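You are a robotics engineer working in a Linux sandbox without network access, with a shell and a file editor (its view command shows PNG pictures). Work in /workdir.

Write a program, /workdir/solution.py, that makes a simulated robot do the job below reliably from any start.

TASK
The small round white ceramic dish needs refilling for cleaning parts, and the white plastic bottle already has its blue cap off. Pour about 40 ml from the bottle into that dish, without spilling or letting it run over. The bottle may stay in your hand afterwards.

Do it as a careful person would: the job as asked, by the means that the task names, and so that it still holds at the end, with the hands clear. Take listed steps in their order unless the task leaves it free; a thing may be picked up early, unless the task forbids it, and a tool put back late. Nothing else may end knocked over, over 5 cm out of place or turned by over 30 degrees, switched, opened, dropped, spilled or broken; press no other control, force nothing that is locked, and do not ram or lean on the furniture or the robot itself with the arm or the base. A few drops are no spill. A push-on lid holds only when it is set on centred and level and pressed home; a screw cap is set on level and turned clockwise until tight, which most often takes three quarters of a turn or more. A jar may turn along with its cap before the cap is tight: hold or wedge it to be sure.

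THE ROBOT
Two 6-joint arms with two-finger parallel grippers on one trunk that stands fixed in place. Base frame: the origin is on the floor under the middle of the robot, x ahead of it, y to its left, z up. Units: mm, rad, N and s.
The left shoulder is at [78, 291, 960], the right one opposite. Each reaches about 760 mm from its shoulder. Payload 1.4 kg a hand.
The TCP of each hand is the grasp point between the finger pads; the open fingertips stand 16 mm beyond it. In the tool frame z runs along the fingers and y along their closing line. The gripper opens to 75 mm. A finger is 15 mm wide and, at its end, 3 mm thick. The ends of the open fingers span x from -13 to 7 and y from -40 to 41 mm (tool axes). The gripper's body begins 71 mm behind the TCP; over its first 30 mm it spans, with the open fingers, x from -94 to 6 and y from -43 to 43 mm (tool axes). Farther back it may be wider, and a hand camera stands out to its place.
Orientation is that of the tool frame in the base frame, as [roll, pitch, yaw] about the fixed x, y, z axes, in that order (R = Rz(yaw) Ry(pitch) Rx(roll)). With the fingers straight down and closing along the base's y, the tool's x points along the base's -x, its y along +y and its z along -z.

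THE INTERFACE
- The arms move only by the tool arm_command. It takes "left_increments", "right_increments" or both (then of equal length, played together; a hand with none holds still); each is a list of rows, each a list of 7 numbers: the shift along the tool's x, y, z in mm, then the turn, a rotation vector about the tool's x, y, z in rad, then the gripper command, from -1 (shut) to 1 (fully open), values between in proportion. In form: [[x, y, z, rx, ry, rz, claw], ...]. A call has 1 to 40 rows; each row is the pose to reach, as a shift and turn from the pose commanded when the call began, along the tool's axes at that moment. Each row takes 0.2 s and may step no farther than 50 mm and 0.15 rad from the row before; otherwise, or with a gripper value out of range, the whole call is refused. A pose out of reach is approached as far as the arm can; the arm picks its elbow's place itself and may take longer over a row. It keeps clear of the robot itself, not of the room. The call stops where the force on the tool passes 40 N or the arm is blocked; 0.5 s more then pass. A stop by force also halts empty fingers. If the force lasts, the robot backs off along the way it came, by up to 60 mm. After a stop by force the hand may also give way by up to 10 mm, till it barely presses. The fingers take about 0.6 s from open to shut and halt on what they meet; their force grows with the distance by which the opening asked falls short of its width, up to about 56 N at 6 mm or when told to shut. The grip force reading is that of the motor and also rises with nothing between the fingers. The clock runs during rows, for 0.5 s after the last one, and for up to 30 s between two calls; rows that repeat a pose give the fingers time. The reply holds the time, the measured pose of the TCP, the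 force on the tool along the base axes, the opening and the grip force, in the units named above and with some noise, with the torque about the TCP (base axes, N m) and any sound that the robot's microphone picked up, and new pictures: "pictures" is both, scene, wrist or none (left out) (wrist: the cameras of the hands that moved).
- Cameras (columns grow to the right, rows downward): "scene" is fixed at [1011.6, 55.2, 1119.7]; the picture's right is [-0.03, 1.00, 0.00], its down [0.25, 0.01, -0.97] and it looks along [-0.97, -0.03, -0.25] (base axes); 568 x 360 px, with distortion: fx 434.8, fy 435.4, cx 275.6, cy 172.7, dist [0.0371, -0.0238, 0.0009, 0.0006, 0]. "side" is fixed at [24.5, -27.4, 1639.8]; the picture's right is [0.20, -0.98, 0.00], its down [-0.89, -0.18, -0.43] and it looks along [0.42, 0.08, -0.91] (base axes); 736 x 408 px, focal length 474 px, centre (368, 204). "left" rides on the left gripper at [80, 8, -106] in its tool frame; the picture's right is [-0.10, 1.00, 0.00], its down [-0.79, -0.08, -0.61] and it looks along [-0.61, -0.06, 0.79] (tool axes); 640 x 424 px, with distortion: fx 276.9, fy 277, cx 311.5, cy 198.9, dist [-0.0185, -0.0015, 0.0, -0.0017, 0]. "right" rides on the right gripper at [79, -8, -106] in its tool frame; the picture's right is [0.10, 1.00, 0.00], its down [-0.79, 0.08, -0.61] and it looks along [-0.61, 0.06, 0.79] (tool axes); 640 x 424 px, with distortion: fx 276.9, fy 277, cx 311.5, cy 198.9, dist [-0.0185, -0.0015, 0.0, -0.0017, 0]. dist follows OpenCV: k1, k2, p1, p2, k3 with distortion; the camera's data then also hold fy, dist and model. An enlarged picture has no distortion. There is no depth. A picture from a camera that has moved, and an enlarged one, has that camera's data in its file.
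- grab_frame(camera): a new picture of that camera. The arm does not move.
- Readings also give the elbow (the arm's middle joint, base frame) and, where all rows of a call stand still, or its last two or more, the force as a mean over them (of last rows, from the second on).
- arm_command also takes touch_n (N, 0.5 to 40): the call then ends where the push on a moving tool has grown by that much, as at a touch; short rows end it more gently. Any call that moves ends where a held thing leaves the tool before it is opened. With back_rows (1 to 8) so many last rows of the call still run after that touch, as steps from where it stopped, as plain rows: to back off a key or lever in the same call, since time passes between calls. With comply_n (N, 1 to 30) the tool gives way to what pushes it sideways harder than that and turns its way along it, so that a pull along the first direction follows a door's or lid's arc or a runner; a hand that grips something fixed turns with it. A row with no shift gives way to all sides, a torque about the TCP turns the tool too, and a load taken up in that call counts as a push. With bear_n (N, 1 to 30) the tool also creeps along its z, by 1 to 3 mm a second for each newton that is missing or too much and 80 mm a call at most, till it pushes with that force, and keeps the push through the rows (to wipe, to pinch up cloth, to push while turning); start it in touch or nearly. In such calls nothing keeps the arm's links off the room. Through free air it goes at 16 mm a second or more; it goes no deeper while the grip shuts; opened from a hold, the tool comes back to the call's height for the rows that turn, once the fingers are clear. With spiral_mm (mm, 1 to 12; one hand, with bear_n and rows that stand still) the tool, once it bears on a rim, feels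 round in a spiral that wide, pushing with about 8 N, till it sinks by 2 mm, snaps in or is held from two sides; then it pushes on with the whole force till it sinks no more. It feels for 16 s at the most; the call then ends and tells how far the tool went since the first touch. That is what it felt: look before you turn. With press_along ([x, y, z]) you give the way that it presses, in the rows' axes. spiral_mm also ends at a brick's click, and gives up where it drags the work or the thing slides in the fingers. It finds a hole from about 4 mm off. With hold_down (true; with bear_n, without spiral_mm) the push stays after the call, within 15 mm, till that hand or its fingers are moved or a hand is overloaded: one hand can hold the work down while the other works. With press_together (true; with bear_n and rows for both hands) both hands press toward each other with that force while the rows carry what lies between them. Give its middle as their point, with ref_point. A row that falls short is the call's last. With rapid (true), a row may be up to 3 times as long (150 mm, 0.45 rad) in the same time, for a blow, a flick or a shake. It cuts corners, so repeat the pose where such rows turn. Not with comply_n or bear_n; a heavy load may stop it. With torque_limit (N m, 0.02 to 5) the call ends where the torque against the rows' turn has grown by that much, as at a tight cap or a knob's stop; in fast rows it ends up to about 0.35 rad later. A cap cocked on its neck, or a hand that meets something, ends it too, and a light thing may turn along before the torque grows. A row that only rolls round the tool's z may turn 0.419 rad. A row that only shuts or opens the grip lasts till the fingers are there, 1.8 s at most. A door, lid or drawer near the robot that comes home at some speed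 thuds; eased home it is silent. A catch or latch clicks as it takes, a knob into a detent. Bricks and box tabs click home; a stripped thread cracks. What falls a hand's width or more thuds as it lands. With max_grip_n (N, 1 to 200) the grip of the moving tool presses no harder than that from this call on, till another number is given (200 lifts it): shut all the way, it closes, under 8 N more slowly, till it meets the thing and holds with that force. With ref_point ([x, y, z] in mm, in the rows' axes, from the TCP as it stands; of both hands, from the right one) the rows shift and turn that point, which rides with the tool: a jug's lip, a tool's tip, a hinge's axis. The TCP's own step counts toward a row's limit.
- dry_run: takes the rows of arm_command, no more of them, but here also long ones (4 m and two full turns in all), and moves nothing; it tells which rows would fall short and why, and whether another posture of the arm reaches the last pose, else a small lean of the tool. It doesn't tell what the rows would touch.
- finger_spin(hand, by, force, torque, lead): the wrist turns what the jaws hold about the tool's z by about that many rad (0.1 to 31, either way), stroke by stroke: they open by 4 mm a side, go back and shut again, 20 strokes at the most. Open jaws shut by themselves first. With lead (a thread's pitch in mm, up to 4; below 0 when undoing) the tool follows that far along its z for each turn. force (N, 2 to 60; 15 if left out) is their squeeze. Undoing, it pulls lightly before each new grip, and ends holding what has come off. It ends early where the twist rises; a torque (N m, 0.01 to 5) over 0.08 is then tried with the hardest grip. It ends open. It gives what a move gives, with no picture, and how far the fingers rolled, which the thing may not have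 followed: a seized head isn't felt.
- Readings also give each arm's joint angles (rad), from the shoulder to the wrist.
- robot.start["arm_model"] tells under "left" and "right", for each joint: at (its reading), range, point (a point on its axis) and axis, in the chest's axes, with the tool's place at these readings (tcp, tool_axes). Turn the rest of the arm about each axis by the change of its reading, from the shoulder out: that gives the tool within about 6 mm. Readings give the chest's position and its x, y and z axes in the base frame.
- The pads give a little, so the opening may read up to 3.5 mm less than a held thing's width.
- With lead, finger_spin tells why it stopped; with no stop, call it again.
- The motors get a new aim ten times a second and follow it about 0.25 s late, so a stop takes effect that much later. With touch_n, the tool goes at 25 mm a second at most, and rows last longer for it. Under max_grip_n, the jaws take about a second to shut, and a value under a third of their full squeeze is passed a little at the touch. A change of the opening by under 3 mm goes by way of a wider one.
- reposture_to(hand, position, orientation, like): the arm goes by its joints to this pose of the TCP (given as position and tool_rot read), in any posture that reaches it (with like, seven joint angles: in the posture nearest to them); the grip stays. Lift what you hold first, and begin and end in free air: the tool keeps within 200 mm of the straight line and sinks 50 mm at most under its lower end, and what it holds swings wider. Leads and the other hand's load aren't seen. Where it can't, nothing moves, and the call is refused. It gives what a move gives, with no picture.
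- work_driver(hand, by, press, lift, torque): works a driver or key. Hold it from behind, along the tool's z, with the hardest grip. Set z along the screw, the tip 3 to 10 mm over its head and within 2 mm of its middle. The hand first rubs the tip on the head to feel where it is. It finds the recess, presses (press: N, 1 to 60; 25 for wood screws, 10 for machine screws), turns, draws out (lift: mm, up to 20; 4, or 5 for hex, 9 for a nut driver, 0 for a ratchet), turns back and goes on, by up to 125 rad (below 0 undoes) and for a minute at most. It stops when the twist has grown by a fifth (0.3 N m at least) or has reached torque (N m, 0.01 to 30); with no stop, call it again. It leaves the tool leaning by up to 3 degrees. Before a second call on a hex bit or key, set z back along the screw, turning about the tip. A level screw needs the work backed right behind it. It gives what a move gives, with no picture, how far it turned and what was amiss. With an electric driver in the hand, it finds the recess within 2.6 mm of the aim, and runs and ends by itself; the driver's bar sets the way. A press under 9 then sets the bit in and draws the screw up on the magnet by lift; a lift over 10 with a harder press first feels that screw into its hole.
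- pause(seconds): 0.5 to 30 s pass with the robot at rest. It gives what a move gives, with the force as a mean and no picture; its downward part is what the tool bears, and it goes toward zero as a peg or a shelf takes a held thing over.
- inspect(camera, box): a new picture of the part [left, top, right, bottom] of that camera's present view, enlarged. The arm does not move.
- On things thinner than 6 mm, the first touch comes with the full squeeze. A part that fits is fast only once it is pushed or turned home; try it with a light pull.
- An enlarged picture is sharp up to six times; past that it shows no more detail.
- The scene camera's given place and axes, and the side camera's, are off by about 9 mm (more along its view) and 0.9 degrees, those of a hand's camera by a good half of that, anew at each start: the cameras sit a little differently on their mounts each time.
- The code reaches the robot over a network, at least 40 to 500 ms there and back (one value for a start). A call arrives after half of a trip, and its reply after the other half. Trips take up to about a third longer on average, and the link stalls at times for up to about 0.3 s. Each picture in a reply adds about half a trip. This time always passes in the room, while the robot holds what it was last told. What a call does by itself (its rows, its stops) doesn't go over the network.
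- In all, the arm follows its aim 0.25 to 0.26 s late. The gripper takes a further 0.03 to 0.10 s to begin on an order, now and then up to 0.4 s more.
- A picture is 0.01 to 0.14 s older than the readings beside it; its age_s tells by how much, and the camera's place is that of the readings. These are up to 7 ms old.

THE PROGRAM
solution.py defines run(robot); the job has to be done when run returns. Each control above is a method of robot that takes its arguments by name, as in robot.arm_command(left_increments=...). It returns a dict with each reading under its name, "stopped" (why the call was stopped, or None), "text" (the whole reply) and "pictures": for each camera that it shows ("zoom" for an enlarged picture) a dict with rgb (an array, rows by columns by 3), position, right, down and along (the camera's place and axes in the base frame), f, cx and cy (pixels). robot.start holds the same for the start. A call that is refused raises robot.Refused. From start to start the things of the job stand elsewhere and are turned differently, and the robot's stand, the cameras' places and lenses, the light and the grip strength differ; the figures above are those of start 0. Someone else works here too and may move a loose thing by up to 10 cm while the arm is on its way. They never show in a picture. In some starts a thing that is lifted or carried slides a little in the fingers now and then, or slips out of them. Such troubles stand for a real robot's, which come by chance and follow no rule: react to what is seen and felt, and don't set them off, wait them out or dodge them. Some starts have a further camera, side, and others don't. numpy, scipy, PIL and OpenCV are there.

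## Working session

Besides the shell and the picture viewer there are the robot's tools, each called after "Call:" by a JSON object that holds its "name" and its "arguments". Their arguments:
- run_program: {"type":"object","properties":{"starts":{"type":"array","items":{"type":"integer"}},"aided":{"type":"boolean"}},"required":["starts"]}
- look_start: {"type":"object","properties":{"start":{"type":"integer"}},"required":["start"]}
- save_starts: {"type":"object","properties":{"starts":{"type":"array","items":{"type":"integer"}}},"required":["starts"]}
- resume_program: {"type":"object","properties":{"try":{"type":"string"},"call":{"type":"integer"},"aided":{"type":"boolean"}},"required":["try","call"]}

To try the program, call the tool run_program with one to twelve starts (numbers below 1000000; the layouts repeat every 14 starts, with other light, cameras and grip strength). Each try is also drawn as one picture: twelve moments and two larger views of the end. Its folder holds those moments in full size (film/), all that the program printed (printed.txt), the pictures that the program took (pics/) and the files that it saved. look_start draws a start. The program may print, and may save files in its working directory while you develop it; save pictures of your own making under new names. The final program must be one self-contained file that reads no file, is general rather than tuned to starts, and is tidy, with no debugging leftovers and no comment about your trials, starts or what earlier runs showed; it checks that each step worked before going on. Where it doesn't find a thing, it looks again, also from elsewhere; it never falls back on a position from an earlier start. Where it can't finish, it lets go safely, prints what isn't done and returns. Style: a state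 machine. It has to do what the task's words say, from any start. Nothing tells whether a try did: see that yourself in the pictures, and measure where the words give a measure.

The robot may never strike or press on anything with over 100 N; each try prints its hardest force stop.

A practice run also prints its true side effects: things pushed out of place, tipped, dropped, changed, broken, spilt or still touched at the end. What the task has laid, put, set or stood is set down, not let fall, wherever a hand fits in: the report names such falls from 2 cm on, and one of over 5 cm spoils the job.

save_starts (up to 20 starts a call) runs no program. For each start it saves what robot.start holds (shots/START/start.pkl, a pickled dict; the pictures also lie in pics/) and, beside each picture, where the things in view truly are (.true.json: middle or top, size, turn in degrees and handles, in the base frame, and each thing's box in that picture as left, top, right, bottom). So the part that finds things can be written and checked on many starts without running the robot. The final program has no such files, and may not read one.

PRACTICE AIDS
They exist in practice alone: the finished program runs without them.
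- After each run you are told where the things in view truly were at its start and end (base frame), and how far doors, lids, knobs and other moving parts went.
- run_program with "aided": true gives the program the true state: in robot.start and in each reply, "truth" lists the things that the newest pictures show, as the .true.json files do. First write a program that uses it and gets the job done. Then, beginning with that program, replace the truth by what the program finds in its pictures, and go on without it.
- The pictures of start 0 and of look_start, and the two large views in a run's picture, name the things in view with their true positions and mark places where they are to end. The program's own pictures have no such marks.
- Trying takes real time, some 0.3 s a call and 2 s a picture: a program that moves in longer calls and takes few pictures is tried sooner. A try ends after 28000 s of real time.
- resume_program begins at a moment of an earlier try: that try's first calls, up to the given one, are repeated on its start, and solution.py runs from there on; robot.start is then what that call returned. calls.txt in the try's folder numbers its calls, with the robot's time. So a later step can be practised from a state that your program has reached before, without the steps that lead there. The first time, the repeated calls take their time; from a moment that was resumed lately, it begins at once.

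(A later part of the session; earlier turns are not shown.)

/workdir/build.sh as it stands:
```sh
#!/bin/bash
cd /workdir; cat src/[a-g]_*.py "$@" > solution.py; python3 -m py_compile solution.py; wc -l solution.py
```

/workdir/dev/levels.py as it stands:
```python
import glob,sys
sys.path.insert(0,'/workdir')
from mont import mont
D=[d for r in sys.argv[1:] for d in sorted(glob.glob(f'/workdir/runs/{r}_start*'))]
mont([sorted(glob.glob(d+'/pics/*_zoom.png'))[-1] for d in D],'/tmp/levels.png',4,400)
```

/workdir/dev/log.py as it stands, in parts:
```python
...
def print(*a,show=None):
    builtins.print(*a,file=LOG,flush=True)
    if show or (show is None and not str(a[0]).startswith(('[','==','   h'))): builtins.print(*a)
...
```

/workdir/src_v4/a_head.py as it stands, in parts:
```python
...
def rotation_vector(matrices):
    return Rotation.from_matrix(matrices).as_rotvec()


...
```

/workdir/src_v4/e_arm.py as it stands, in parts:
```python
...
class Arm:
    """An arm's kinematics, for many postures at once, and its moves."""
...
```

Call:
{"name": "run_program", "arguments": {"starts": [3010,3011,3012,3013,3014,3015,3016]}}

```text
start 3010: the program ran to its end; ended at 106 s after 72 calls; force stops 0; side effects: none; picture: runs/038_start3010/film.png
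truly, at the start (base frame, mm): alcohol bottle middle [325.0, 30.0, 841.0], turned 87.0 degrees; cleaning dish middle [492.0, 45.0, 794.0], turned -80.0 degrees; alcohol bottle cap middle [400.0, 170.0, 787.0], turned 90.0 degrees; orange right-turning propeller middle [611.0, -92.0, 783.0], turned -134.0 degrees; orange left-turning propeller middle [626.0, 50.0, 783.0], turned -171.0 degrees; capacitor middle [621.0, -201.0, 790.0], turned -170.0 degrees
truly, at the end (base frame, mm): alcohol bottle middle [425.0, 13.0, 867.0], turned 153.0 degrees; cleaning dish middle [492.0, 45.0, 794.0], turned -80.0 degrees; alcohol bottle cap middle [400.0, 170.0, 787.0], turned 90.0 degrees; orange right-turning propeller middle [611.0, -92.0, 783.0], turned -134.0 degrees; orange left-turning propeller middle [626.0, 50.0, 783.0], turned -171.0 degrees; capacitor middle [621.0, -201.0, 790.0], turned -170.0 degrees; green left-turning propeller middle [715.0, -41.0, 783.0], turned 152.0 degrees; spare battery connector middle [663.0, -203.0, 784.0], turned 131.0 degrees; purple battery plug middle [689.0, -201.0, 784.0], turned 96.0 degrees; arm switch middle [824.0, -29.0, 854.0], turned to -16.0 degrees (shut -16.0, open 16.0); purple standoff middle [705.0, -204.0, 783.0], turned 90.0 degrees; transmitter model wheel middle [828.0, 29.0, 847.0], turned to -0.0 degrees (shut 0.0, open 360.0); battery lead middle [676.0, -261.0, 790.0]; battery lead middle [684.0, -261.0, 790.0]; beeper switch middle [818.0, 86.0, 854.0], turned to -16.0 degrees (shut -16.0, open 16.0); green right-turning propeller middle [797.0, -137.0, 783.0], turned 115.0 degrees
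truly, parts that move: arm switch turns from -16 (shut) to 16 (open) degrees: -16 at the start, -16 to -16 on the way, -16 at the end; transmitter model wheel turns from 0 (shut) to 360 (open) degrees: -0 at the start, -0 to -0 on the way, -0 at the end; beeper switch turns from -16 (shut) to 16 (open) degrees: -16 at the start, -16 to -16 on the way, -16 at the end
Done: the dish holds about 48 ml.

start 3011: the program ran to its end; ended at 90 s after 63 calls; force stops 0; side effects: none; picture: runs/038_start3011/film.png
truly, at the start (base frame, mm): alcohol bottle middle [500.0, 27.0, 841.0], turned 103.0 degrees; cleaning dish middle [408.0, -65.0, 794.0], turned 172.0 degrees; alcohol bottle cap middle [400.0, 170.0, 787.0], turned 90.0 degrees; orange right-turning propeller middle [611.0, -92.0, 783.0], turned -134.0 degrees; capacitor middle [621.0, -201.0, 790.0], turned -170.0 degrees; orange left-turning propeller middle [626.0, 50.0, 783.0], turned -171.0 degrees
truly, at the end (base frame, mm): alcohol bottle middle [335.0, -81.0, 882.0], turned 109.0 degrees; cleaning dish middle [408.0, -65.0, 794.0], turned 172.0 degrees; capacitor middle [621.0, -201.0, 790.0], turned -170.0 degrees; orange right-turning propeller middle [611.0, -92.0, 783.0], turned -134.0 degrees; alcohol bottle cap middle [400.0, 170.0, 787.0], turned 90.0 degrees; spare battery connector middle [663.0, -203.0, 784.0], turned 131.0 degrees; battery lead middle [676.0, -261.0, 790.0]; purple battery plug middle [689.0, -201.0, 784.0], turned 96.0 degrees; battery lead middle [683.0, -261.0, 790.0]; purple standoff middle [705.0, -204.0, 783.0], turned 90.0 degrees; purple flight battery middle [670.0, -345.0, 795.0], turned -92.0 degrees; orange left-turning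 propeller middle [626.0, 50.0, 783.0], turned -171.0 degrees; green left-turning propeller middle [715.0, -42.0, 783.0], turned 152.0 degrees; battery charger plug middle [602.0, -510.0, 828.0], turned 90.0 degrees; green right-turning propeller middle [797.0, -137.0, 783.0], turned 115.0 degrees; battery charger cord middle [685.0, -488.0, 802.0]
truly, parts that move: transmitter model wheel turns from 0 (shut) to 360 (open) degrees: -0 at the start, -0 to -0 on the way, -0 at the end; beeper switch turns from -16 (shut) to 16 (open) degrees: -16 at the start, -16 to -16 on the way, -16 at the end; arm switch turns from -16 (shut) to 16 (open) degrees: -16 at the start, -16 to -16 on the way, -16 at the end
Done: the dish holds about 39 ml.

start 3012: the program ran to its end; ended at 183 s after 92 calls; force stops 0; side effects: none; picture: runs/038_start3012/film.png
truly, at the start (base frame, mm): alcohol bottle middle [477.0, 68.0, 841.0], turned 69.0 degrees; cleaning dish middle [504.0, -58.0, 794.0], turned 105.0 degrees; alcohol bottle cap middle [450.0, 170.0, 787.0], turned 90.0 degrees
truly, at the end (base frame, mm): alcohol bottle middle [553.0, 0.0, 890.0], turned 24.0 degrees; cleaning dish middle [504.0, -58.0, 794.0], turned 105.0 degrees; orange right-turning propeller middle [661.0, -92.0, 783.0], turned -134.0 degrees; orange left-turning propeller middle [676.0, 50.0, 783.0], turned -171.0 degrees; capacitor middle [671.0, -201.0, 790.0], turned -170.0 degrees; alcohol bottle cap middle [450.0, 170.0, 787.0], turned 90.0 degrees; spare battery connector middle [713.0, -203.0, 784.0], turned 131.0 degrees; green left-turning propeller middle [765.0, -41.0, 783.0], turned 152.0 degrees; purple battery plug middle [739.0, -201.0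, 784.0], turned 96.0 degrees; battery lead middle [726.0, -261.0, 790.0]; battery lead middle [734.0, -261.0, 790.0]; purple standoff middle [755.0, -204.0, 783.0], turned 90.0 degrees; purple flight battery middle [720.0, -345.0, 795.0], turned -92.0 degrees; transmitter model wheel middle [878.0, 29.0, 847.0], turned to -0.0 degrees (shut 0.0, open 360.0); beeper switch middle [868.0, 86.0, 854.0], turned to -16.0 degrees (shut -16.0, open 16.0); white parts tray middle [826.0, 174.0, 797.0], turned 92.0 degrees
truly, parts that move: transmitter model wheel turns from 0 (shut) to 360 (open) degrees: -0 at the start, -0 to -0 on the way, -0 at the end; arm switch turns from -16 (shut) to 16 (open) degrees: -16 at the start, -16 to -16 on the way, -16 at the end; beeper switch turns from -16 (shut) to 16 (open) degrees: -16 at the start, -16 to -16 on the way, -16 at the end
Trouble in step grasp: the left arm stopped: stopped in row 5 (left hand): the held thing left the tool; the commanded pose is now the measured one.
Done: the dish holds about 42 ml.

start 3013: the program ran to its end; ended at 114 s after 63 calls; force stops 0; side effects: none; picture: runs/038_start3013/film.png
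truly, at the start (base frame, mm): alcohol bottle middle [473.0, 233.0, 841.0], turned 178.0 degrees; cleaning dish middle [431.0, 92.0, 794.0], turned 77.0 degrees; battery charger plug middle [602.0, -460.0, 828.0], turned 90.0 degrees; alcohol bottle cap middle [400.0, 220.0, 787.0], turned 90.0 degrees; capacitor middle [621.0, -151.0, 790.0], turned -170.0 degrees; purple flight battery middle [670.0, -295.0, 795.0], turned -92.0 degrees; battery lead middle [676.0, -211.0, 790.0]; battery lead middle [683.0, -211.0, 790.0]; spare battery connector middle [663.0, -153.0, 784.0], turned 131.0 degrees; battery charger cord middle [685.0, -438.0, 802.0]; soldering station plug middle [602.0, -560.0, 828.0], turned 90.0 degrees; purple battery plug middle [689.0, -151.0, 784.0], turned 96.0 degrees; purple standoff middle [705.0, -154.0, 783.0], turned 90.0 degrees; orange right-turning propeller middle [611.0, -42.0, 783.0], turned -134.0 degrees; charger start key middle [770.0, -315.0, 828.0], slid to -0.0 (shut 0.0, open 2.0); soldering station cord middle [675.0, -559.0, 806.0]
truly, at the end (base frame, mm): alcohol bottle middle [364.0, 54.0, 895.0], turned 167.0 degrees; cleaning dish middle [431.0, 92.0, 794.0], turned 77.0 degrees; alcohol bottle cap middle [400.0, 220.0, 787.0], turned 90.0 degrees; orange right-turning propeller middle [611.0, -42.0, 783.0], turned -134.0 degrees; capacitor middle [621.0, -151.0, 790.0], turned -170.0 degrees; orange left-turning propeller middle [626.0, 100.0, 783.0], turned -171.0 degrees; spare battery connector middle [663.0, -153.0, 784.0], turned 131.0 degrees; green left-turning propeller middle [715.0, 8.0, 783.0], turned 152.0 degrees; purple battery plug middle [689.0, -151.0, 784.0], turned 96.0 degrees; purple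 standoff middle [705.0, -154.0, 783.0], turned 90.0 degrees; battery lead middle [676.0, -211.0, 790.0]; battery lead middle [683.0, -211.0, 790.0]; green right-turning propeller middle [797.0, -87.0, 783.0], turned 115.0 degrees; purple flight battery middle [670.0, -295.0, 795.0], turned -92.0 degrees; battery checker middle [795.0, -218.0, 793.0], turned 90.0 degrees; charger start key middle [770.0, -315.0, 828.0], slid to -0.0 (shut 0.0, open 2.0)
truly, parts that move: charger start key slides from 0 (shut) to 2 (open) mm: -0 at the start, -0 to -0 on the way, -0 at the end; arm switch turns from -16 (shut) to 16 (open) degrees: -16 at the start, -16 to -16 on the way, -16 at the end; transmitter model wheel turns from 0 (shut) to 360 (open) degrees: -0 at the start, -0 to -0 on the way, -0 at the end; beeper switch turns from -16 (shut) to 16 (open) degrees: -16 at the start, -16 to -16 on the way, -16 at the end
Done: the dish holds about 39 ml.

start 3014: the program ran to its end; ended at 104 s after 72 calls; force stops 0; side effects: none; picture: runs/038_start3014/film.png
truly, at the start (base frame, mm): alcohol bottle middle [475.0, 56.0, 841.0], turned 21.0 degrees; cleaning dish middle [461.0, -67.0, 794.0], turned 8.0 degrees; alcohol bottle cap middle [400.0, 120.0, 787.0], turned 90.0 degrees; orange right-turning propeller middle [611.0, -142.0, 783.0], turned -134.0 degrees; capacitor middle [621.0, -251.0, 790.0], turned -170.0 degrees; orange left-turning propeller middle [626.0, 0.0, 783.0], turned -171.0 degrees; spare battery connector middle [663.0, -253.0, 784.0], turned 131.0 degrees
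truly, at the end (base frame, mm): alcohol bottle middle [382.0, -86.0, 873.0], turned 15.0 degrees; cleaning dish middle [461.0, -67.0, 794.0], turned 8.0 degrees; capacitor middle [621.0, -251.0, 790.0], turned -170.0 degrees; orange right-turning propeller middle [611.0, -142.0, 783.0], turned -134.0 degrees; alcohol bottle cap middle [400.0, 120.0, 787.0], turned 90.0 degrees; spare battery connector middle [663.0, -253.0, 784.0], turned 131.0 degrees; purple battery plug middle [689.0, -251.0, 784.0], turned 96.0 degrees; battery lead middle [676.0, -311.0, 790.0]; battery lead middle [684.0, -311.0, 790.0]; orange left-turning propeller middle [626.0, 0.0, 783.0], turned -171.0 degrees; green left-turning propeller middle [715.0, -91.0, 783.0], turned 152.0 degrees; purple flight battery middle [670.0, -395.0, 795.0], turned -92.0 degrees; green right-turning propeller middle [797.0, -187.0, 783.0], turned 115.0 degrees; arm switch middle [824.0, -79.0, 854.0], turned to -16.0 degrees (shut -16.0, open 16.0); battery checker middle [795.0, -318.0, 793.0], turned 90.0 degrees; transmitter model wheel middle [828.0, -21.0, 847.0], turned to -0.0 degrees (shut 0.0, open 360.0)
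truly, parts that move: transmitter model wheel turns from 0 (shut) to 360 (open) degrees: -0 at the start, -0 to -0 on the way, -0 at the end; arm switch turns from -16 (shut) to 16 (open) degrees: -16 at the start, -16 to -16 on the way, -16 at the end; beeper switch turns from -16 (shut) to 16 (open) degrees: -16 at the start, -16 to -16 on the way, -16 at the end
Done: the dish holds about 50 ml.

start 3015: the program ran to its end; ended at 129 s after 72 calls; force stops 0; side effects: none; picture: runs/038_start3015/film.png
truly, at the start (base frame, mm): alcohol bottle middle [318.0, 108.0, 841.0], turned -60.0 degrees; cleaning dish middle [429.0, -127.0, 794.0], turned -127.0 degrees; alcohol bottle cap middle [400.0, 220.0, 787.0], turned 90.0 degrees; capacitor middle [621.0, -151.0, 790.0], turned -170.0 degrees; orange right-turning propeller middle [611.0, -42.0, 783.0], turned -134.0 degrees; orange left-turning propeller middle [626.0, 100.0, 783.0], turned -171.0 degrees
truly, at the end (base frame, mm): alcohol bottle middle [353.0, -104.0, 891.0], turned -100.0 degrees; cleaning dish middle [429.0, -127.0, 794.0], turned -127.0 degrees; orange right-turning propeller middle [611.0, -42.0, 783.0], turned -134.0 degrees; orange left-turning propeller middle [626.0, 100.0, 783.0], turned -171.0 degrees; capacitor middle [621.0, -151.0, 790.0], turned -170.0 degrees; alcohol bottle cap middle [400.0, 220.0, 787.0], turned 90.0 degrees; spare battery connector middle [663.0, -153.0, 784.0], turned 131.0 degrees; purple battery plug middle [689.0, -151.0, 784.0], turned 96.0 degrees; purple standoff middle [705.0, -154.0, 783.0], turned 90.0 degrees; battery lead middle [676.0, -211.0, 790.0]; battery lead middle [684.0, -211.0, 790.0]; green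 right-turning propeller middle [797.0, -87.0, 783.0], turned 115.0 degrees; white parts tray middle [776.0, 224.0, 797.0], turned 92.0 degrees; drone transmitter middle [843.0, 80.0, 799.0], turned 93.0 degrees; purple flight battery middle [670.0, -295.0, 795.0], turned -92.0 degrees; battery checker middle [795.0, -218.0, 793.0], turned 90.0 degrees
truly, parts that move: arm switch turns from -16 (shut) to 16 (open) degrees: -16 at the start, -16 to -16 on the way, -16 at the end; transmitter model wheel turns from 0 (shut) to 360 (open) degrees: -0 at the start, -0 to -0 on the way, -0 at the end; beeper switch turns from -16 (shut) to 16 (open) degrees: -16 at the start, -16 to -16 on the way, -16 at the end; charger start key slides from 0 (shut) to 2 (open) mm: -0 at the start, -0 to -0 on the way, -0 at the end
Done: the dish holds about 42 ml.

start 3016: the program ran to its end; ended at 95 s after 73 calls; force stops 0; side effects: none; picture: runs/038_start3016/film.png
truly, at the start (base frame, mm): alcohol bottle middle [692.0, -28.0, 841.0], turned -62.0 degrees; cleaning dish middle [605.0, 30.0, 794.0], turned 166.0 degrees; alcohol bottle cap middle [650.0, 220.0, 787.0], turned 90.0 degrees
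truly, at the end (base frame, mm): alcohol bottle middle [644.0, -32.0, 894.0], turned -24.0 degrees; cleaning dish middle [605.0, 30.0, 794.0], turned 166.0 degrees; alcohol bottle cap middle [650.0, 220.0, 787.0], turned 90.0 degrees; orange right-turning propeller middle [861.0, -42.0, 783.0], turned -134.0 degrees; capacitor middle [871.0, -151.0, 790.0], turned -170.0 degrees; orange left-turning propeller middle [876.0, 100.0, 783.0], turned -171.0 degrees; spare battery connector middle [913.0, -153.0, 784.0], turned 131.0 degrees; purple battery plug middle [939.0, -150.0, 784.0], turned 96.0 degrees; battery lead middle [926.0, -211.0, 790.0]; green left-turning propeller middle [965.0, 9.0, 783.0], turned 152.0 degrees; battery lead middle [934.0, -211.0, 790.0]; purple flight battery middle [920.0, -295.0, 795.0], turned -92.0 degrees; white parts tray middle [1026.0, 224.0, 797.0], turned 92.0 degrees; green right-turning propeller middle [1047.0, -87.0, 783.0], turned 115.0 degrees; arm switch middle [1074.0, 21.0, 854.0], turned to -16.0 degrees (shut -16.0, open 16.0); transmitter model wheel middle [1077.0, 79.0, 847.0], turned to -0.0 degrees (shut 0.0, open 360.0)
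truly, parts that move: transmitter model wheel turns from 0 (shut) to 360 (open) degrees: -0 at the start, -0 to -0 on the way, -0 at the end; arm switch turns from -16 (shut) to 16 (open) degrees: -16 at the start, -16 to -16 on the way, -16 at the end
Done: the dish holds about 41 ml.
```

```bash
cd /workdir; ls runs | tail -10; ls runs/038_start3010 runs/038_start3010/pics | head -100; tail -40 runs/038_start3010/calls.txt | cut -c1-220
```

```text
037_start2012
037_start2014
037_start2015
038_start3010
038_start3011
038_start3012
038_start3013
038_start3014
038_start3015
038_start3016
runs/038_start3010:
calls.txt
film
film.png
pics
printed.txt
solution.py

runs/038_start3010/pics:
000_left.json
000_left.png
000_right.json
000_right.png
000_scene.json
000_scene.png
000_side.json
000_side.png
001_left.json
001_left.png
002_right.json
002_right.png
003_scene.json
003_scene.png
004_zoom.json
004_zoom.png
005_scene.json
005_scene.png
006_zoom.json
006_zoom.png
009_right.json
009_right.png
010_zoom.json
010_zoom.png
013_left.json
013_left.png
014_zoom.json
014_zoom.png
017_left.json
017_left.png
018_zoom.json
018_zoom.png
021_left.json
021_left.png
022_zoom.json
022_zoom.png
025_left.json
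025_left.png
030_left.json
030_left.png
031_right.json
031_right.png
032_zoom.json
032_zoom.png
036_right.json
036_right.png
037_zoom.json
037_zoom.png
041_left.json
041_left.png
042_right.json
042_right.png
043_zoom.json
043_zoom.png
044_zoom.json
044_zoom.png
046_left.json
046_left.png
047_right.json
047_right.png
048_zoom.json
048_zoom.png
049_zoom.json
049_zoom.png
052_left.json
052_left.png
053_right.json
053_right.png
054_zoom.json
054_zoom.png
055_zoom.json
055_zoom.png
060_right.json
060_right.png
061_zoom.json
061_zoom.png
064_left.json
064_left.png
065_right.json
065_right.png
066_zoom.json
066_zoom.png
071_right.json
071_right.png
072_zoom.json
072_zoom.png
075_left.json
075_left.png
076_right.json
076_right.png
077_zoom.json
33 53.4 s arm_command
34 54.4 s arm_command
35 54.5 s grab_frame
36 54.9 s grab_frame
37 55.0 s inspect
38 55.7 s inspect
39 57.4 s arm_command
40 57.5 s grab_frame
41 57.9 s grab_frame
42 58.0 s inspect
43 58.5 s inspect
44 60.1 s arm_command
45 60.2 s grab_frame
46 60.8 s grab_frame
47 61.0 s inspect
48 61.5 s inspect
49 62.0 s dry_run
50 68.2 s arm_command
51 71.8 s pause
52 71.8 s grab_frame
53 72.0 s inspect
54 74.1 s arm_command
55 74.2 s grab_frame
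56 74.8 s grab_frame
57 74.9 s inspect
58 75.5 s dry_run
59 82.5 s arm_command
60 86.1 s pause
61 86.2 s grab_frame
62 86.3 s inspect
63 88.5 s arm_command
64 88.6 s grab_frame
65 89.0 s grab_frame
66 89.2 s inspect
67 89.6 s dry_run
68 97.5 s arm_command
69 101.0 s pause
70 101.1 s grab_frame
71 101.3 s inspect
72 105.9 s arm_command
```

```bash
cd /workdir; python3 dev/levels.py 038; cat dev/summ.py; ls dev; cat mont.py
```

```text
import sys,re,glob
for d in sorted(glob.glob(f'/workdir/runs/{sys.argv[1]}_start*'),key=lambda d:int(d.split('start')[1])):
    L=open(d+'/log.txt').read().splitlines(); pl=[l for l in L if l.startswith('[ plan')]
    p=pl[-1].split()[2] if pl else ''; w={'left':'right','right':'left','':''}[p]
    q=lambda c,n:[float(m[1]) for l in L if (m:=re.search(f'{c} {n} q=([\\d.]+)',l))]
    f=lambda v:'%.2f-%.2f'%(min(v),max(v)) if v else '-'
    print(d.split('/')[-1],re.sub(r'\s+',' ',pl[-1][7:].split('] ')[0]+'] '+pl[-1].split('] ')[1]+']') if pl else '','| own',f(q(p,'bottle')),'watch',f(q(w,'bottle')),'dish',f(q(w,'dish')),'|',' '.join(re.sub(r'.*GAUGE ([\d.]+) ml \[([\d.]+).* at ',r'\1(\2)@',l) for l in L if 'GAUGE' in l),'read',*[l.split()[5] for l in L if 'DOSE' in l])
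arm0.py
c1.py
c2.py
c3.py
dump.py
explore.py
explore2.py
f1.py
f2.py
f3.py
f4.py
f5.py
f6.py
f7.py
fault.py
height.py
holds.py
k1.py
k2.py
k3.py
k4.py
kin.py
levels.py
lib.py
log.py
m.py
p1.py
p2.py
p3.py
p4.py
p5.py
summ.py
t1.py
t10.py
t2.py
t3.py
t4.py
t5.py
t9.py
u1.py
v1.py
vis.py
x1.py
import sys
from PIL import Image, ImageDraw
def mont(files,out,cols=3,W=640):
    ims=[Image.open(f).convert('RGB') for f in files]
    ims=[im.resize((W,int(im.height*W/im.width)),Image.LANCZOS) for im in ims]
    H=max(im.height for im in ims)
    rows=(len(ims)+cols-1)//cols
    M=Image.new('RGB',(W*cols,H*rows))
    d=ImageDraw.Draw(M)
    for i,im in enumerate(ims):
        M.paste(im,((i%cols)*W,(i//cols)*H)); d.text(((i%cols)*W+3,(i//cols)*H+3),'/'.join(files[i].split('/')[-3:]),fill=(255,255,0))
    M.save(out)
if __name__=='__main__':
    mont(sys.argv[4:],sys.argv[1],int(sys.argv[2]),int(sys.argv[3]))
```

```bash
cd /workdir; A=runs/038_start3010/pics; B=runs/038_start3014/pics; ls $A | grep zoom.png | tail -6; ls $B | grep zoom.png | tail -6; python3 mont.py /tmp/m.png 3 560 $(ls $A/*_zoom.png | tail -5 | sed -n '1p;3p;5p') $(ls $B/*_zoom.png | tail -5 | sed -n '1p;3p;5p'); for d in runs/038_*; do echo $d; grep -A1 dry_run $d/calls.txt | grep -v '^--' | awk '{printf "%s ", $2} END {print ""}'; done; python3 dev/summ.py 037
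```

```text
055_zoom.png
061_zoom.png
066_zoom.png
072_zoom.png
077_zoom.png
083_zoom.png
055_zoom.png
061_zoom.png
066_zoom.png
072_zoom.png
077_zoom.png
083_zoom.png
runs/038_start3010
62.0 68.2 75.5 82.5 89.6 97.5 
runs/038_start3011
61.2 67.6 75.0 81.8 
runs/038_start3012
148.4 154.9 165.5 172.4 
runs/038_start3013
79.1 85.6 96.4 103.4 
runs/038_start3014
61.8 68.2 74.9 81.7 88.5 95.9 
runs/038_start3015
76.9 83.4 94.0 100.9 111.6 118.9 
runs/038_start3016
62.0 68.2 79.5 86.1 
037_start1000 right -2.11 grasp [24.4 23. ] pour [122.6 -60. ] | own 0.62-0.83 watch 0.79-0.86 dish 0.92-0.95 | 25.2(0)@88.6 41.3(0)@91.6 read
037_start2002 left -1.15 grasp [-73.2 30. ] pour [ 31. -40.] | own 0.62-0.94 watch 0.68-0.76 dish 0.90-0.94 | 22.4(0)@88.6 38.1(0)@91.7 read
037_start2007 right -0.81 grasp [68.3 30. ] pour [-20.5 30. ] | own 0.58-0.80 watch 0.79-0.85 dish 0.83-0.89 | 20.8(0)@88.6 35.6(0)@91.7 43.8(0)@92.6 read
037_start2010 right -0.93 grasp [66.9 30. ] pour [-30.5 20. ] | own 0.55-0.81 watch 0.85-0.92 dish 0.63-0.90 | 23.9(0)@88.6 40.3(0)@91.7 read
037_start2011 right -0.87 grasp [31.4 30. ] pour [-33. 30.] | own 0.61-0.86 watch 0.76-0.84 dish 0.77-0.91 | 19.2(0)@88.6 35.6(0)@91.7 40.9(0)@92.6 read
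037_start2012 left -1.26 grasp [-26.5 30. ] pour [-134.6 50. ] | own 0.51-0.86 watch 0.81-0.85 dish 0.83-0.92 | 27.7(0)@88.6 41.3(0)@91.1 read
037_start2014 left -1.38 grasp [-38.1 30. ] pour [-137.4 50. ] | own 0.58-0.86 watch 0.85-0.91 dish 0.89-0.96 | 23.6(0)@88.6 38.7(0)@91.7 read
037_start2015 right -1.00 grasp [45.9 30. ] pour [-27.5 30. ] | own 0.48-0.86 watch 0.74-0.82 dish 0.84-0.95 | 18.9(0)@88.6 33.4(0)@91.7 41.3(0)@93.0 read
```

View /tmp/m.png

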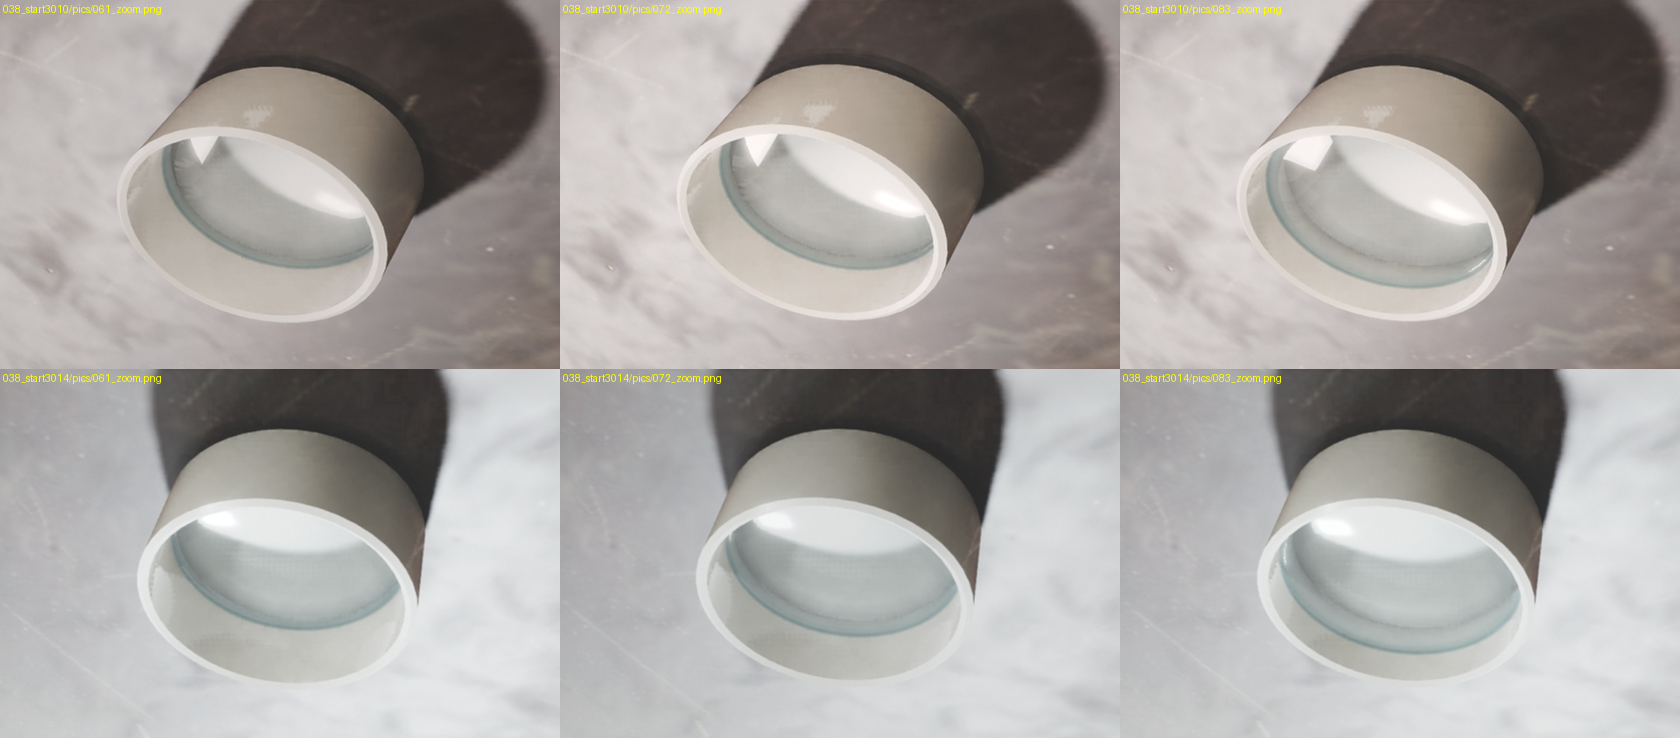

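View /tmp/levels.png

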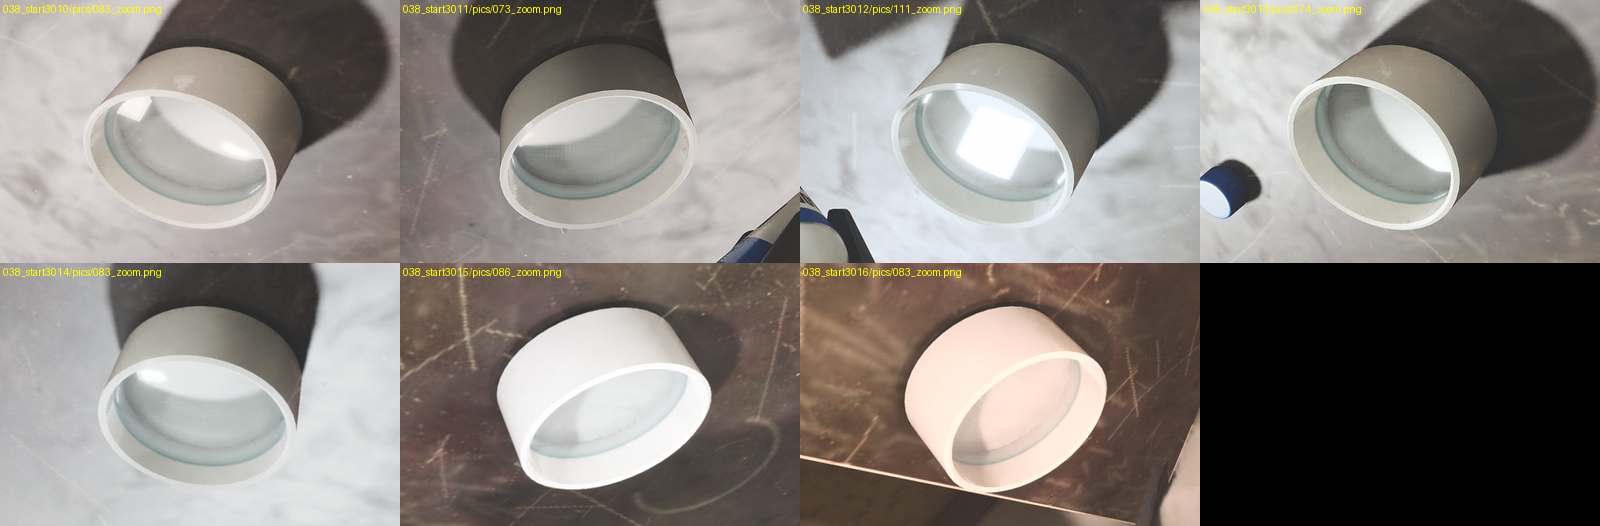

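```bash
cd /workdir; cat >> dev/log.py <<'EOF'

_follow=Arm.follow
def follow(s,path,*a,**k):
    r=_follow(s,path,*a,**k)
    print('[   moved',s.name,'read-aim',s.tool.position-s.aim.position,np.degrees(rotation_vector(s.tool.rotation@s.aim.rotation.T)))
    return r
Arm.follow=follow
EOF
./build.sh dev/log.py
```

```text
1193 solution.py
```

Call:
{"name": "run_program", "arguments": {"starts": [3010,3014,3015]}}

```text
start 3010: the program ran to its end; ended at 128 s after 87 calls; force stops 0; side effects: none; picture: runs/039_start3010/film.png
truly, at the start (base frame, mm): alcohol bottle middle [325.0, 30.0, 841.0], turned 87.0 degrees; cleaning dish middle [492.0, 45.0, 794.0], turned -80.0 degrees; alcohol bottle cap middle [400.0, 170.0, 787.0], turned 90.0 degrees; orange right-turning propeller middle [611.0, -92.0, 783.0], turned -134.0 degrees; orange left-turning propeller middle [626.0, 50.0, 783.0], turned -171.0 degrees; capacitor middle [621.0, -201.0, 790.0], turned -170.0 degrees
truly, at the end (base frame, mm): alcohol bottle middle [424.0, 10.0, 871.0], turned 150.0 degrees; cleaning dish middle [492.0, 45.0, 794.0], turned -80.0 degrees; alcohol bottle cap middle [400.0, 170.0, 787.0], turned 90.0 degrees; orange left-turning propeller middle [626.0, 50.0, 783.0], turned -171.0 degrees; orange right-turning propeller middle [611.0, -92.0, 783.0], turned -134.0 degrees; capacitor middle [621.0, -201.0, 790.0], turned -170.0 degrees; spare battery connector middle [663.0, -203.0, 784.0], turned 131.0 degrees; purple battery plug middle [689.0, -201.0, 784.0], turned 96.0 degrees; purple standoff middle [705.0, -204.0, 783.0], turned 90.0 degrees; battery lead middle [676.0, -261.0, 790.0]; battery lead middle [684.0, -261.0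, 790.0]; green left-turning propeller middle [715.0, -41.0, 783.0], turned 152.0 degrees; arm switch middle [824.0, -29.0, 854.0], turned to -16.0 degrees (shut -16.0, open 16.0); green right-turning propeller middle [797.0, -137.0, 783.0], turned 115.0 degrees; purple flight battery middle [670.0, -345.0, 795.0], turned -92.0 degrees; transmitter model wheel middle [828.0, 29.0, 847.0], turned to -0.0 degrees (shut 0.0, open 360.0)
truly, parts that move: arm switch turns from -16 (shut) to 16 (open) degrees: -16 at the start, -16 to -16 on the way, -16 at the end; transmitter model wheel turns from 0 (shut) to 360 (open) degrees: -0 at the start, -0 to -0 on the way, -0 at the end; beeper switch turns from -16 (shut) to 16 (open) degrees: -16 at the start, -16 to -16 on the way, -16 at the end
Trouble in step align: the right camera doesn't show the bottle where it should be.
Done: the dish holds about 40 ml.

start 3014: the program ran to its end; ended at 87 s after 64 calls; force stops 0; side effects: none; picture: runs/039_start3014/film.png
truly, at the start (base frame, mm): alcohol bottle middle [475.0, 56.0, 841.0], turned 21.0 degrees; cleaning dish middle [461.0, -67.0, 794.0], turned 8.0 degrees; alcohol bottle cap middle [400.0, 120.0, 787.0], turned 90.0 degrees; orange right-turning propeller middle [611.0, -142.0, 783.0], turned -134.0 degrees; capacitor middle [621.0, -251.0, 790.0], turned -170.0 degrees; orange left-turning propeller middle [626.0, 0.0, 783.0], turned -171.0 degrees; spare battery connector middle [663.0, -253.0, 784.0], turned 131.0 degrees
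truly, at the end (base frame, mm): alcohol bottle middle [383.0, -87.0, 876.0], turned 15.0 degrees; cleaning dish middle [461.0, -67.0, 794.0], turned 8.0 degrees; capacitor middle [621.0, -251.0, 790.0], turned -170.0 degrees; orange right-turning propeller middle [611.0, -142.0, 783.0], turned -134.0 degrees; alcohol bottle cap middle [400.0, 120.0, 787.0], turned 90.0 degrees; spare battery connector middle [663.0, -253.0, 784.0], turned 131.0 degrees; purple battery plug middle [689.0, -251.0, 784.0], turned 96.0 degrees; battery lead middle [676.0, -311.0, 790.0]; battery lead middle [684.0, -311.0, 790.0]; orange left-turning propeller middle [626.0, 0.0, 783.0], turned -171.0 degrees; green left-turning propeller middle [715.0, -91.0, 783.0], turned 152.0 degrees; purple flight battery middle [670.0, -395.0, 795.0], turned -92.0 degrees; green right-turning propeller middle [797.0, -187.0, 783.0], turned 115.0 degrees; arm switch middle [824.0, -79.0, 854.0], turned to -16.0 degrees (shut -16.0, open 16.0); battery checker middle [795.0, -318.0, 793.0], turned 90.0 degrees; transmitter model wheel middle [828.0, -21.0, 847.0], turned to -0.0 degrees (shut 0.0, open 360.0)
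truly, parts that move: transmitter model wheel turns from 0 (shut) to 360 (open) degrees: -0 at the start, -0 to -0 on the way, -0 at the end; arm switch turns from -16 (shut) to 16 (open) degrees: -16 at the start, -16 to -16 on the way, -16 at the end; beeper switch turns from -16 (shut) to 16 (open) degrees: -16 at the start, -16 to -16 on the way, -16 at the end
Done: the dish holds about 42 ml.

start 3015: the program ran to its end; ended at 120 s after 64 calls; force stops 0; side effects: none; picture: runs/039_start3015/film.png
truly, at the start (base frame, mm): alcohol bottle middle [318.0, 108.0, 841.0], turned -60.0 degrees; cleaning dish middle [429.0, -127.0, 794.0], turned -127.0 degrees; alcohol bottle cap middle [400.0, 220.0, 787.0], turned 90.0 degrees; capacitor middle [621.0, -151.0, 790.0], turned -170.0 degrees; orange right-turning propeller middle [611.0, -42.0, 783.0], turned -134.0 degrees; orange left-turning propeller middle [626.0, 100.0, 783.0], turned -171.0 degrees
truly, at the end (base frame, mm): alcohol bottle middle [353.0, -102.0, 891.0], turned -101.0 degrees; cleaning dish middle [429.0, -127.0, 794.0], turned -127.0 degrees; orange right-turning propeller middle [611.0, -42.0, 783.0], turned -134.0 degrees; orange left-turning propeller middle [626.0, 100.0, 783.0], turned -171.0 degrees; capacitor middle [621.0, -151.0, 790.0], turned -170.0 degrees; alcohol bottle cap middle [400.0, 220.0, 787.0], turned 90.0 degrees; spare battery connector middle [663.0, -153.0, 784.0], turned 131.0 degrees; purple battery plug middle [689.0, -151.0, 784.0], turned 96.0 degrees; purple standoff middle [705.0, -154.0, 783.0], turned 90.0 degrees; battery lead middle [676.0, -211.0, 790.0]; battery lead middle [684.0, -211.0, 790.0]; green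 right-turning propeller middle [797.0, -87.0, 783.0], turned 115.0 degrees; white parts tray middle [776.0, 224.0, 797.0], turned 92.0 degrees; drone transmitter middle [843.0, 80.0, 799.0], turned 93.0 degrees; purple flight battery middle [670.0, -295.0, 795.0], turned -92.0 degrees; battery checker middle [795.0, -218.0, 793.0], turned 90.0 degrees
truly, parts that move: arm switch turns from -16 (shut) to 16 (open) degrees: -16 at the start, -16 to -16 on the way, -16 at the end; transmitter model wheel turns from 0 (shut) to 360 (open) degrees: -0 at the start, -0 to -0 on the way, -0 at the end; beeper switch turns from -16 (shut) to 16 (open) degrees: -16 at the start, -16 to -16 on the way, -16 at the end
Done: the dish holds about 40 ml.
```

```bash
cd /workdir; for s in 3010 3014; do echo "#### $s"; sed -n '/== grasp/,$p' runs/039_start$s/log.txt | cut -c1-170; done; cat runs/038_start3010/pics/064_left.json; cat dev/holds.py
```

```text
#### 3010
== grasp [23 46s]
[24 46s] left bottle q=0.80 mid [316.3  14.9 864.2] d [-2.9 -1.2 -1.5] tilt 7.0 dax 0.9 | 
[   moved left read-aim [ 2.9 -3.9  3. ] [-0.1 -0.5  0.2]
[   moved left read-aim [-2.   1.  -2.8] [0.2 0.5 0.1]
[   moved left read-aim [-2.1  1.9 -2.9] [0.3 0.6 0.2]
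[28 50s] left bottle q=0.72 mid [317.2  16.4 865.4] d [1.  1.5 1.2] tilt 6.9 dax 0.2 | 
[   moved left read-aim [-1.7  1.9 -2.8] [0.4 0.7 0.2]
[   moved left read-aim [-2.2  1.4 -7.6] [ 1.   1.1 -0.1]
[   moved left read-aim [-0.3  1.1 -1.9] [0.4 0.3 0.1]
== check_hold [31 56s]
[32 56s] left bottle q=0.66 mid [315.2  17.7 913.1] d [-2.1  0.2 -0.5] tilt 7.3 dax 0.9 | 
   hold [ 1.3 -1.1 64.6] [-1.2 30.9 -0.3] 42.6
== carry [32 56s]
[34 56s] right dish q=0.96 mid [491.8  43.4 794.1] d [-0.4 -0.1  0.1] tilt 0.0 dax 0.0 | 
[   moved left read-aim [-0.3  0.6 11.8] [-0.9 -1.1 -0.6]
[   moved left read-aim [ 0.7 -0.1 -0.7] [ 0.  -0.1  0.1]
[38 62s] right dish q=0.95 mid [491.7  43.4 794. ] d [-0.1  0.  -0. ] tilt 0.0 dax 0.0 | 
[   moved left read-aim [ 0.8 -3.  28.3] [ 0.1 -1.   0.1]
== align [39 66s]
[   moved left read-aim [ 0.4 -0.3 23.8] [0.1 0.2 0.3]
== check_hold [40 68s]
[41 68s] left bottle q=0.63 mid [434.6   9.6 905.6] d [-0.1 -0.8  0.5] tilt 58.4 dax 0.4 | 
   hold [ 1.3 -1.1 64.6] [-1.2 30.9 -0.3] 42.6
[43 68s] right dish q=0.95 mid [491.7  43.5 794.1] d [0.  0.1 0. ] tilt 0.0 dax 0.0 | 
[44 68s] right bottle q=0.62 mid [438.7  18.3 896.3] d [ 4.   8.  15.7] tilt 63.7 dax 6.1 | 
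[45 68s] right bottle q=0.62 mid [439.7  17.3 897.1] d [ 5.   7.  16.4] tilt 63.3 dax 5.3 | 
Trouble in step align: the right camera doesn't show the bottle where it should be.
== recover [45 68s]
[   moved left read-aim [ 0.6 -0.6 19.2] [-0.3  1.5  0. ]
== look [46 75s]
[48 75s] right dish q=0.95 mid [491.6  43.5 794.1] d [-0.9  1.   0.1] tilt 0.0 dax 0.0 | 
== choose [48 75s]
[ plan left -0.45 grasp None pour [ 29.3 -40. ] 5.9 [ 0.2  0.5  1.3  0.6  0.8 -1.5]
== watch [48 75s]
[   moved right read-aim [ 4.4  0.5 -8.9] [-0.1  0.3  0.2]
[51 82s] right dish q=0.91 mid [493.5  43.2 788.1] d [ 1.9 -0.3 -5.9] tilt 0.9 dax 0.9 | 
== carry [51 82s]
[53 82s] right dish q=0.91 mid [490.2  44.7 794. ] d [-0.   0.1 -0. ] tilt 0.0 dax 0.0 | 
[   moved left read-aim [-0.8  0.5 -3.8] [ 0.5  0.6 -0.1]
[56 85s] right dish q=0.89 mid [490.1  44.7 794. ] d [-0.1 -0.  -0. ] tilt 0.0 dax 0.0 | 
[   moved left read-aim [ 1.8 -0.5 35. ] [-0.2 -2.3 -0. ]
== align [57 90s]
[   moved left read-aim [-1.   0.4 23.6] [-0.1 -0.1 -0.1]
== check_hold [58 91s]
[59 91s] left bottle q=0.62 mid [429.8  11.3 905.5] d [-1.7 -1.5  0.5] tilt 55.9 dax 3.9 | 
   hold [ 2.6  0.2 66. ] [-0.1 34.7 -0. ] 42.1
[61 91s] right dish q=0.92 mid [490.2  44.8 794. ] d [0.  0.1 0. ] tilt 0.0 dax 0.0 | 
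[62 91s] right bottle q=0.84 mid [433.1  21.4 896.8] d [ 3.3 10.1 15.8] tilt 61.4 dax 5.7 | 
[   moved left read-aim [-0.8 -8.1 10.5] [ 3.6 -4.  -1.3]
== check_hold [63 94s]
[64 94s] left bottle q=0.63 mid [434.2   5.9 869.9] d [ 0.1 -0.  -0.2] tilt 59.6 dax 0.1 | 
   hold [ 2.6  0.2 66. ] [-0.1 34.7 -0. ] 42.1
[66 94s] right dish q=0.90 mid [490.1  44.9 794. ] d [-0.  0. -0.] tilt 0.0 dax 0.0 | 
[67 94s] right bottle q=0.86 mid [437.   17.3 863.1] d [-0.5  1.2  1.8] tilt 66.4 dax 2.2 | 
[   moved left read-aim [ -0.8 -10.6   6.9] [ 4.4 -4.6 -2.5]
== check_hold [68 97s]
[69 97s] left bottle q=0.66 mid [432.8   3.1 851.3] d [-0.1  0.3 -0.1] tilt 65.9 dax 0.0 | 
   hold [ 2.6  0.2 66. ] [-0.1 34.7 -0. ] 42.1
[71 97s] right dish q=0.87 mid [490.1  44.8 794.1] d [-0.1 -0.   0.1] tilt 0.0 dax 0.0 | 
[72 97s] right bottle q=0.79 mid [436.4  13.9 846.5] d [0.4 0.3 2.9] tilt 72.7 dax 1.7 | 
== pour [72 97s]
[   moved left read-aim [ -6.8 -13.3   0.3] [ 4.3 -3.  -3.2]
== gauge [74 105s]
[77 109s] right dish q=0.91 mid [490.  45. 794.] d [-0.1  0.2 -0.1] tilt 0.0 dax 0.0 | 
[  GAUGE 20.2 ml [0, True] at 89.1
== pour [77 109s]
[   moved left read-aim [ -2.6 -11.1   8.4] [ 4.6 -5.2 -3.5]
== check_hold [78 111s]
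[79 111s] left bottle q=0.66 mid [430.7   2.7 852.6] d [-0.1  0.2 -0.3] tilt 65.5 dax 0.2 | 
   hold [ 2.6  0.2 66. ] [-0.1 34.7 -0. ] 41.8
[81 111s] right dish q=0.86 mid [490.  45. 794.] d [ 0.  0. -0.] tilt 0.1 dax 0.1 | 
[   moved left read-aim [ -6.5 -13.5   1.5] [ 3.9 -2.9 -2.9]
== gauge [83 120s]
[86 123s] right dish q=0.90 mid [489.8  45.  793.7] d [-0.1 -0.  -0.3] tilt 0.0 dax 0.0 | 
[  GAUGE 40.3 ml [0, True] at 93.2
== finish [86 123s]
[   moved left read-aim [ -8.9 -13.9   2.2] [ 4.2 -3.1 -3. ]
Done: the dish holds about 40 ml.
#### 3014
== grasp [22 35s]
[23 35s] left bottle q=0.68 mid [477.   52.1 850.1] d [-0.8 -0.4 -0.2] tilt 2.4 dax 1.3 | 
[   moved left read-aim [ 1.1 -0.4  0.6] [-0.1 -0.1 -0.1]
[   moved left read-aim [ -3.4   2.2 -15.6] [1.2 1.9 0. ]
[   moved left read-aim [-1.1  0.4 -1.7] [ 0.3  0.3 -0.1]
== check_hold [26 41s]
[27 41s] left bottle q=0.62 mid [476.4  54.  898.3] d [ 0.5  1.6 -0.2] tilt 1.8 dax 0.6 | 
   hold [ 3.7 -0.6 68.9] [ 0.5 28.6  0.1] 42.5
== carry [27 41s]
[29 41s] right dish q=0.93 mid [464.8 -68.1 794.1] d [-0.2  0.2  0.1] tilt 0.1 dax 0.1 | 
[   moved left read-aim [ 3.4  2.  11.8] [-0.5 -1.7 -0.3]
[   moved left read-aim [0.9 1.4 0.1] [ 0.2 -0.2  0.2]
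[33 46s] right dish q=0.86 mid [464.8 -68.1 794.2] d [0. 0. 0.] tilt 0.1 dax 0.1 | 
[   moved left read-aim [ 1.4 -4.3 11.2] [-0.2 -1.1  0.2]
== align [34 50s]
[   moved left read-aim [ 1.6 -0.9 10.5] [-0.2 -0.1  0.3]
== check_hold [35 51s]
[36 51s] left bottle q=0.66 mid [401.  -87.2 892.8] d [-1.9  0.2  0.8] tilt 56.9 dax 1.5 | 
   hold [ 5.6  0.2 69.9] [ 0.3 30.1  0.1] 42.3
[38 51s] right dish q=0.88 mid [464.7 -68.  794.2] d [-0.   0.1  0. ] tilt 0.1 dax 0.1 | 
[39 51s] right bottle q=0.79 mid [406.  -81.2 891. ] d [5.1 6.  7. ] tilt 61.3 dax 4.6 | 
[   moved left read-aim [-4.9 -4.5  1.8] [ 2.1 -3.7 -1.2]
== check_hold [40 54s]
[41 54s] left bottle q=0.68 mid [399.4 -90.  861.9] d [ 0.2 -0.1  0.4] tilt 61.0 dax 0.1 | 
   hold [ 5.6  0.2 69.9] [ 0.3 30.1  0.1] 42.3
[43 54s] right dish q=0.88 mid [464.8 -68.  794.2] d [ 0. -0.  0.] tilt 0.1 dax 0.1 | 
[44 54s] right bottle q=0.87 mid [404.4 -84.2 860.8] d [ 0.  -0.4  1.2] tilt 64.8 dax 1.5 | 
[   moved left read-aim [-4.4 -6.5  1.9] [ 1.5 -4.4 -0.7]
== check_hold [45 57s]
[46 57s] left bottle q=0.69 mid [398.5 -92.6 846.7] d [ 0.3 -0.1  0.2] tilt 67.4 dax 0.1 | 
   hold [ 5.6  0.2 69.9] [ 0.3 30.1  0.1] 42.3
[48 57s] right dish q=0.93 mid [464.7 -67.9 794.1] d [-0.1  0.2 -0.2] tilt 0.0 dax 0.0 | 
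[49 57s] right bottle q=0.86 mid [403.  -84.4 844. ] d [-0.4  2.2 -1.2] tilt 73.0 dax 2.4 | 
== pour [49 57s]
[   moved left read-aim [-6.5 -6.4 -5.7] [ 1.8 -1.9 -0.4]
== gauge [51 65s]
[54 68s] right dish q=0.85 mid [464.6 -67.9 794.2] d [-0.  -0.   0.1] tilt 0.1 dax 0.1 | 
[  GAUGE 22.4 ml [0, True] at 89.1
== pour [54 68s]
[   moved left read-aim [-5.  -8.6  3.3] [ 1.8 -4.2 -1.1]
== check_hold [55 70s]
[56 70s] left bottle q=0.71 mid [397.4 -94.4 848.3] d [-0.1 -0.1  0.4] tilt 67.3 dax 0.1 | 
   hold [ 5.6  0.2 69.9] [ 0.3 30.1  0.1] 42.3
[58 70s] right dish q=0.91 mid [464.4 -68.  794.1] d [-0.2 -0.1 -0.1] tilt 0.0 dax 0.0 | 
[   moved left read-aim [-5.9 -4.1 -6. ] [ 1.9 -1.9 -0.3]
== gauge [60 78s]
[63 82s] right dish q=0.83 mid [464.4 -68.2 794.3] d [-0.  -0.1  0.1] tilt 0.1 dax 0.1 | 
[  GAUGE 41.9 ml [0, True] at 92.7
== finish [63 82s]
[   moved left read-aim [-7.1 -5.  -5. ] [ 2.  -1.8 -0.5]
Done: the dish holds about 42 ml.
{"position": [352.6, 56.1, 938.4], "right": [-0.0215, 0.8243, -0.5658], "down": [0.7432, 0.3917, 0.5424], "along": [0.6687, -0.4088, -0.621], "f": 276.9, "cx": 311.5, "cy": 198.9, "fy": 277.0, "dist": [-0.0185, -0.0015, 0.0, -0.0017, 0], "model": "radial", "age_s": 0.019}import sys,re,glob
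for d in sorted(glob.glob(f'/workdir/runs/{sys.argv[1]}_start*'),key=lambda d:int(d.split('start')[1])):
    L=open(d+'/log.txt').read().splitlines(); out=[]
    for a,l in zip(L,L[1:]):
        if l.startswith('   hold'):
            v=[float(x) for x in re.findall(r'-?[\d.]+',l)]; q=re.search(r'q=([\d.]+)',a)
            out.append('%.0f,%.1f,%.1f(%s)'%(v[0],v[2],v[4],q[1][2:] if q else ''))
    print(d.split('/')[-1],*out)
```

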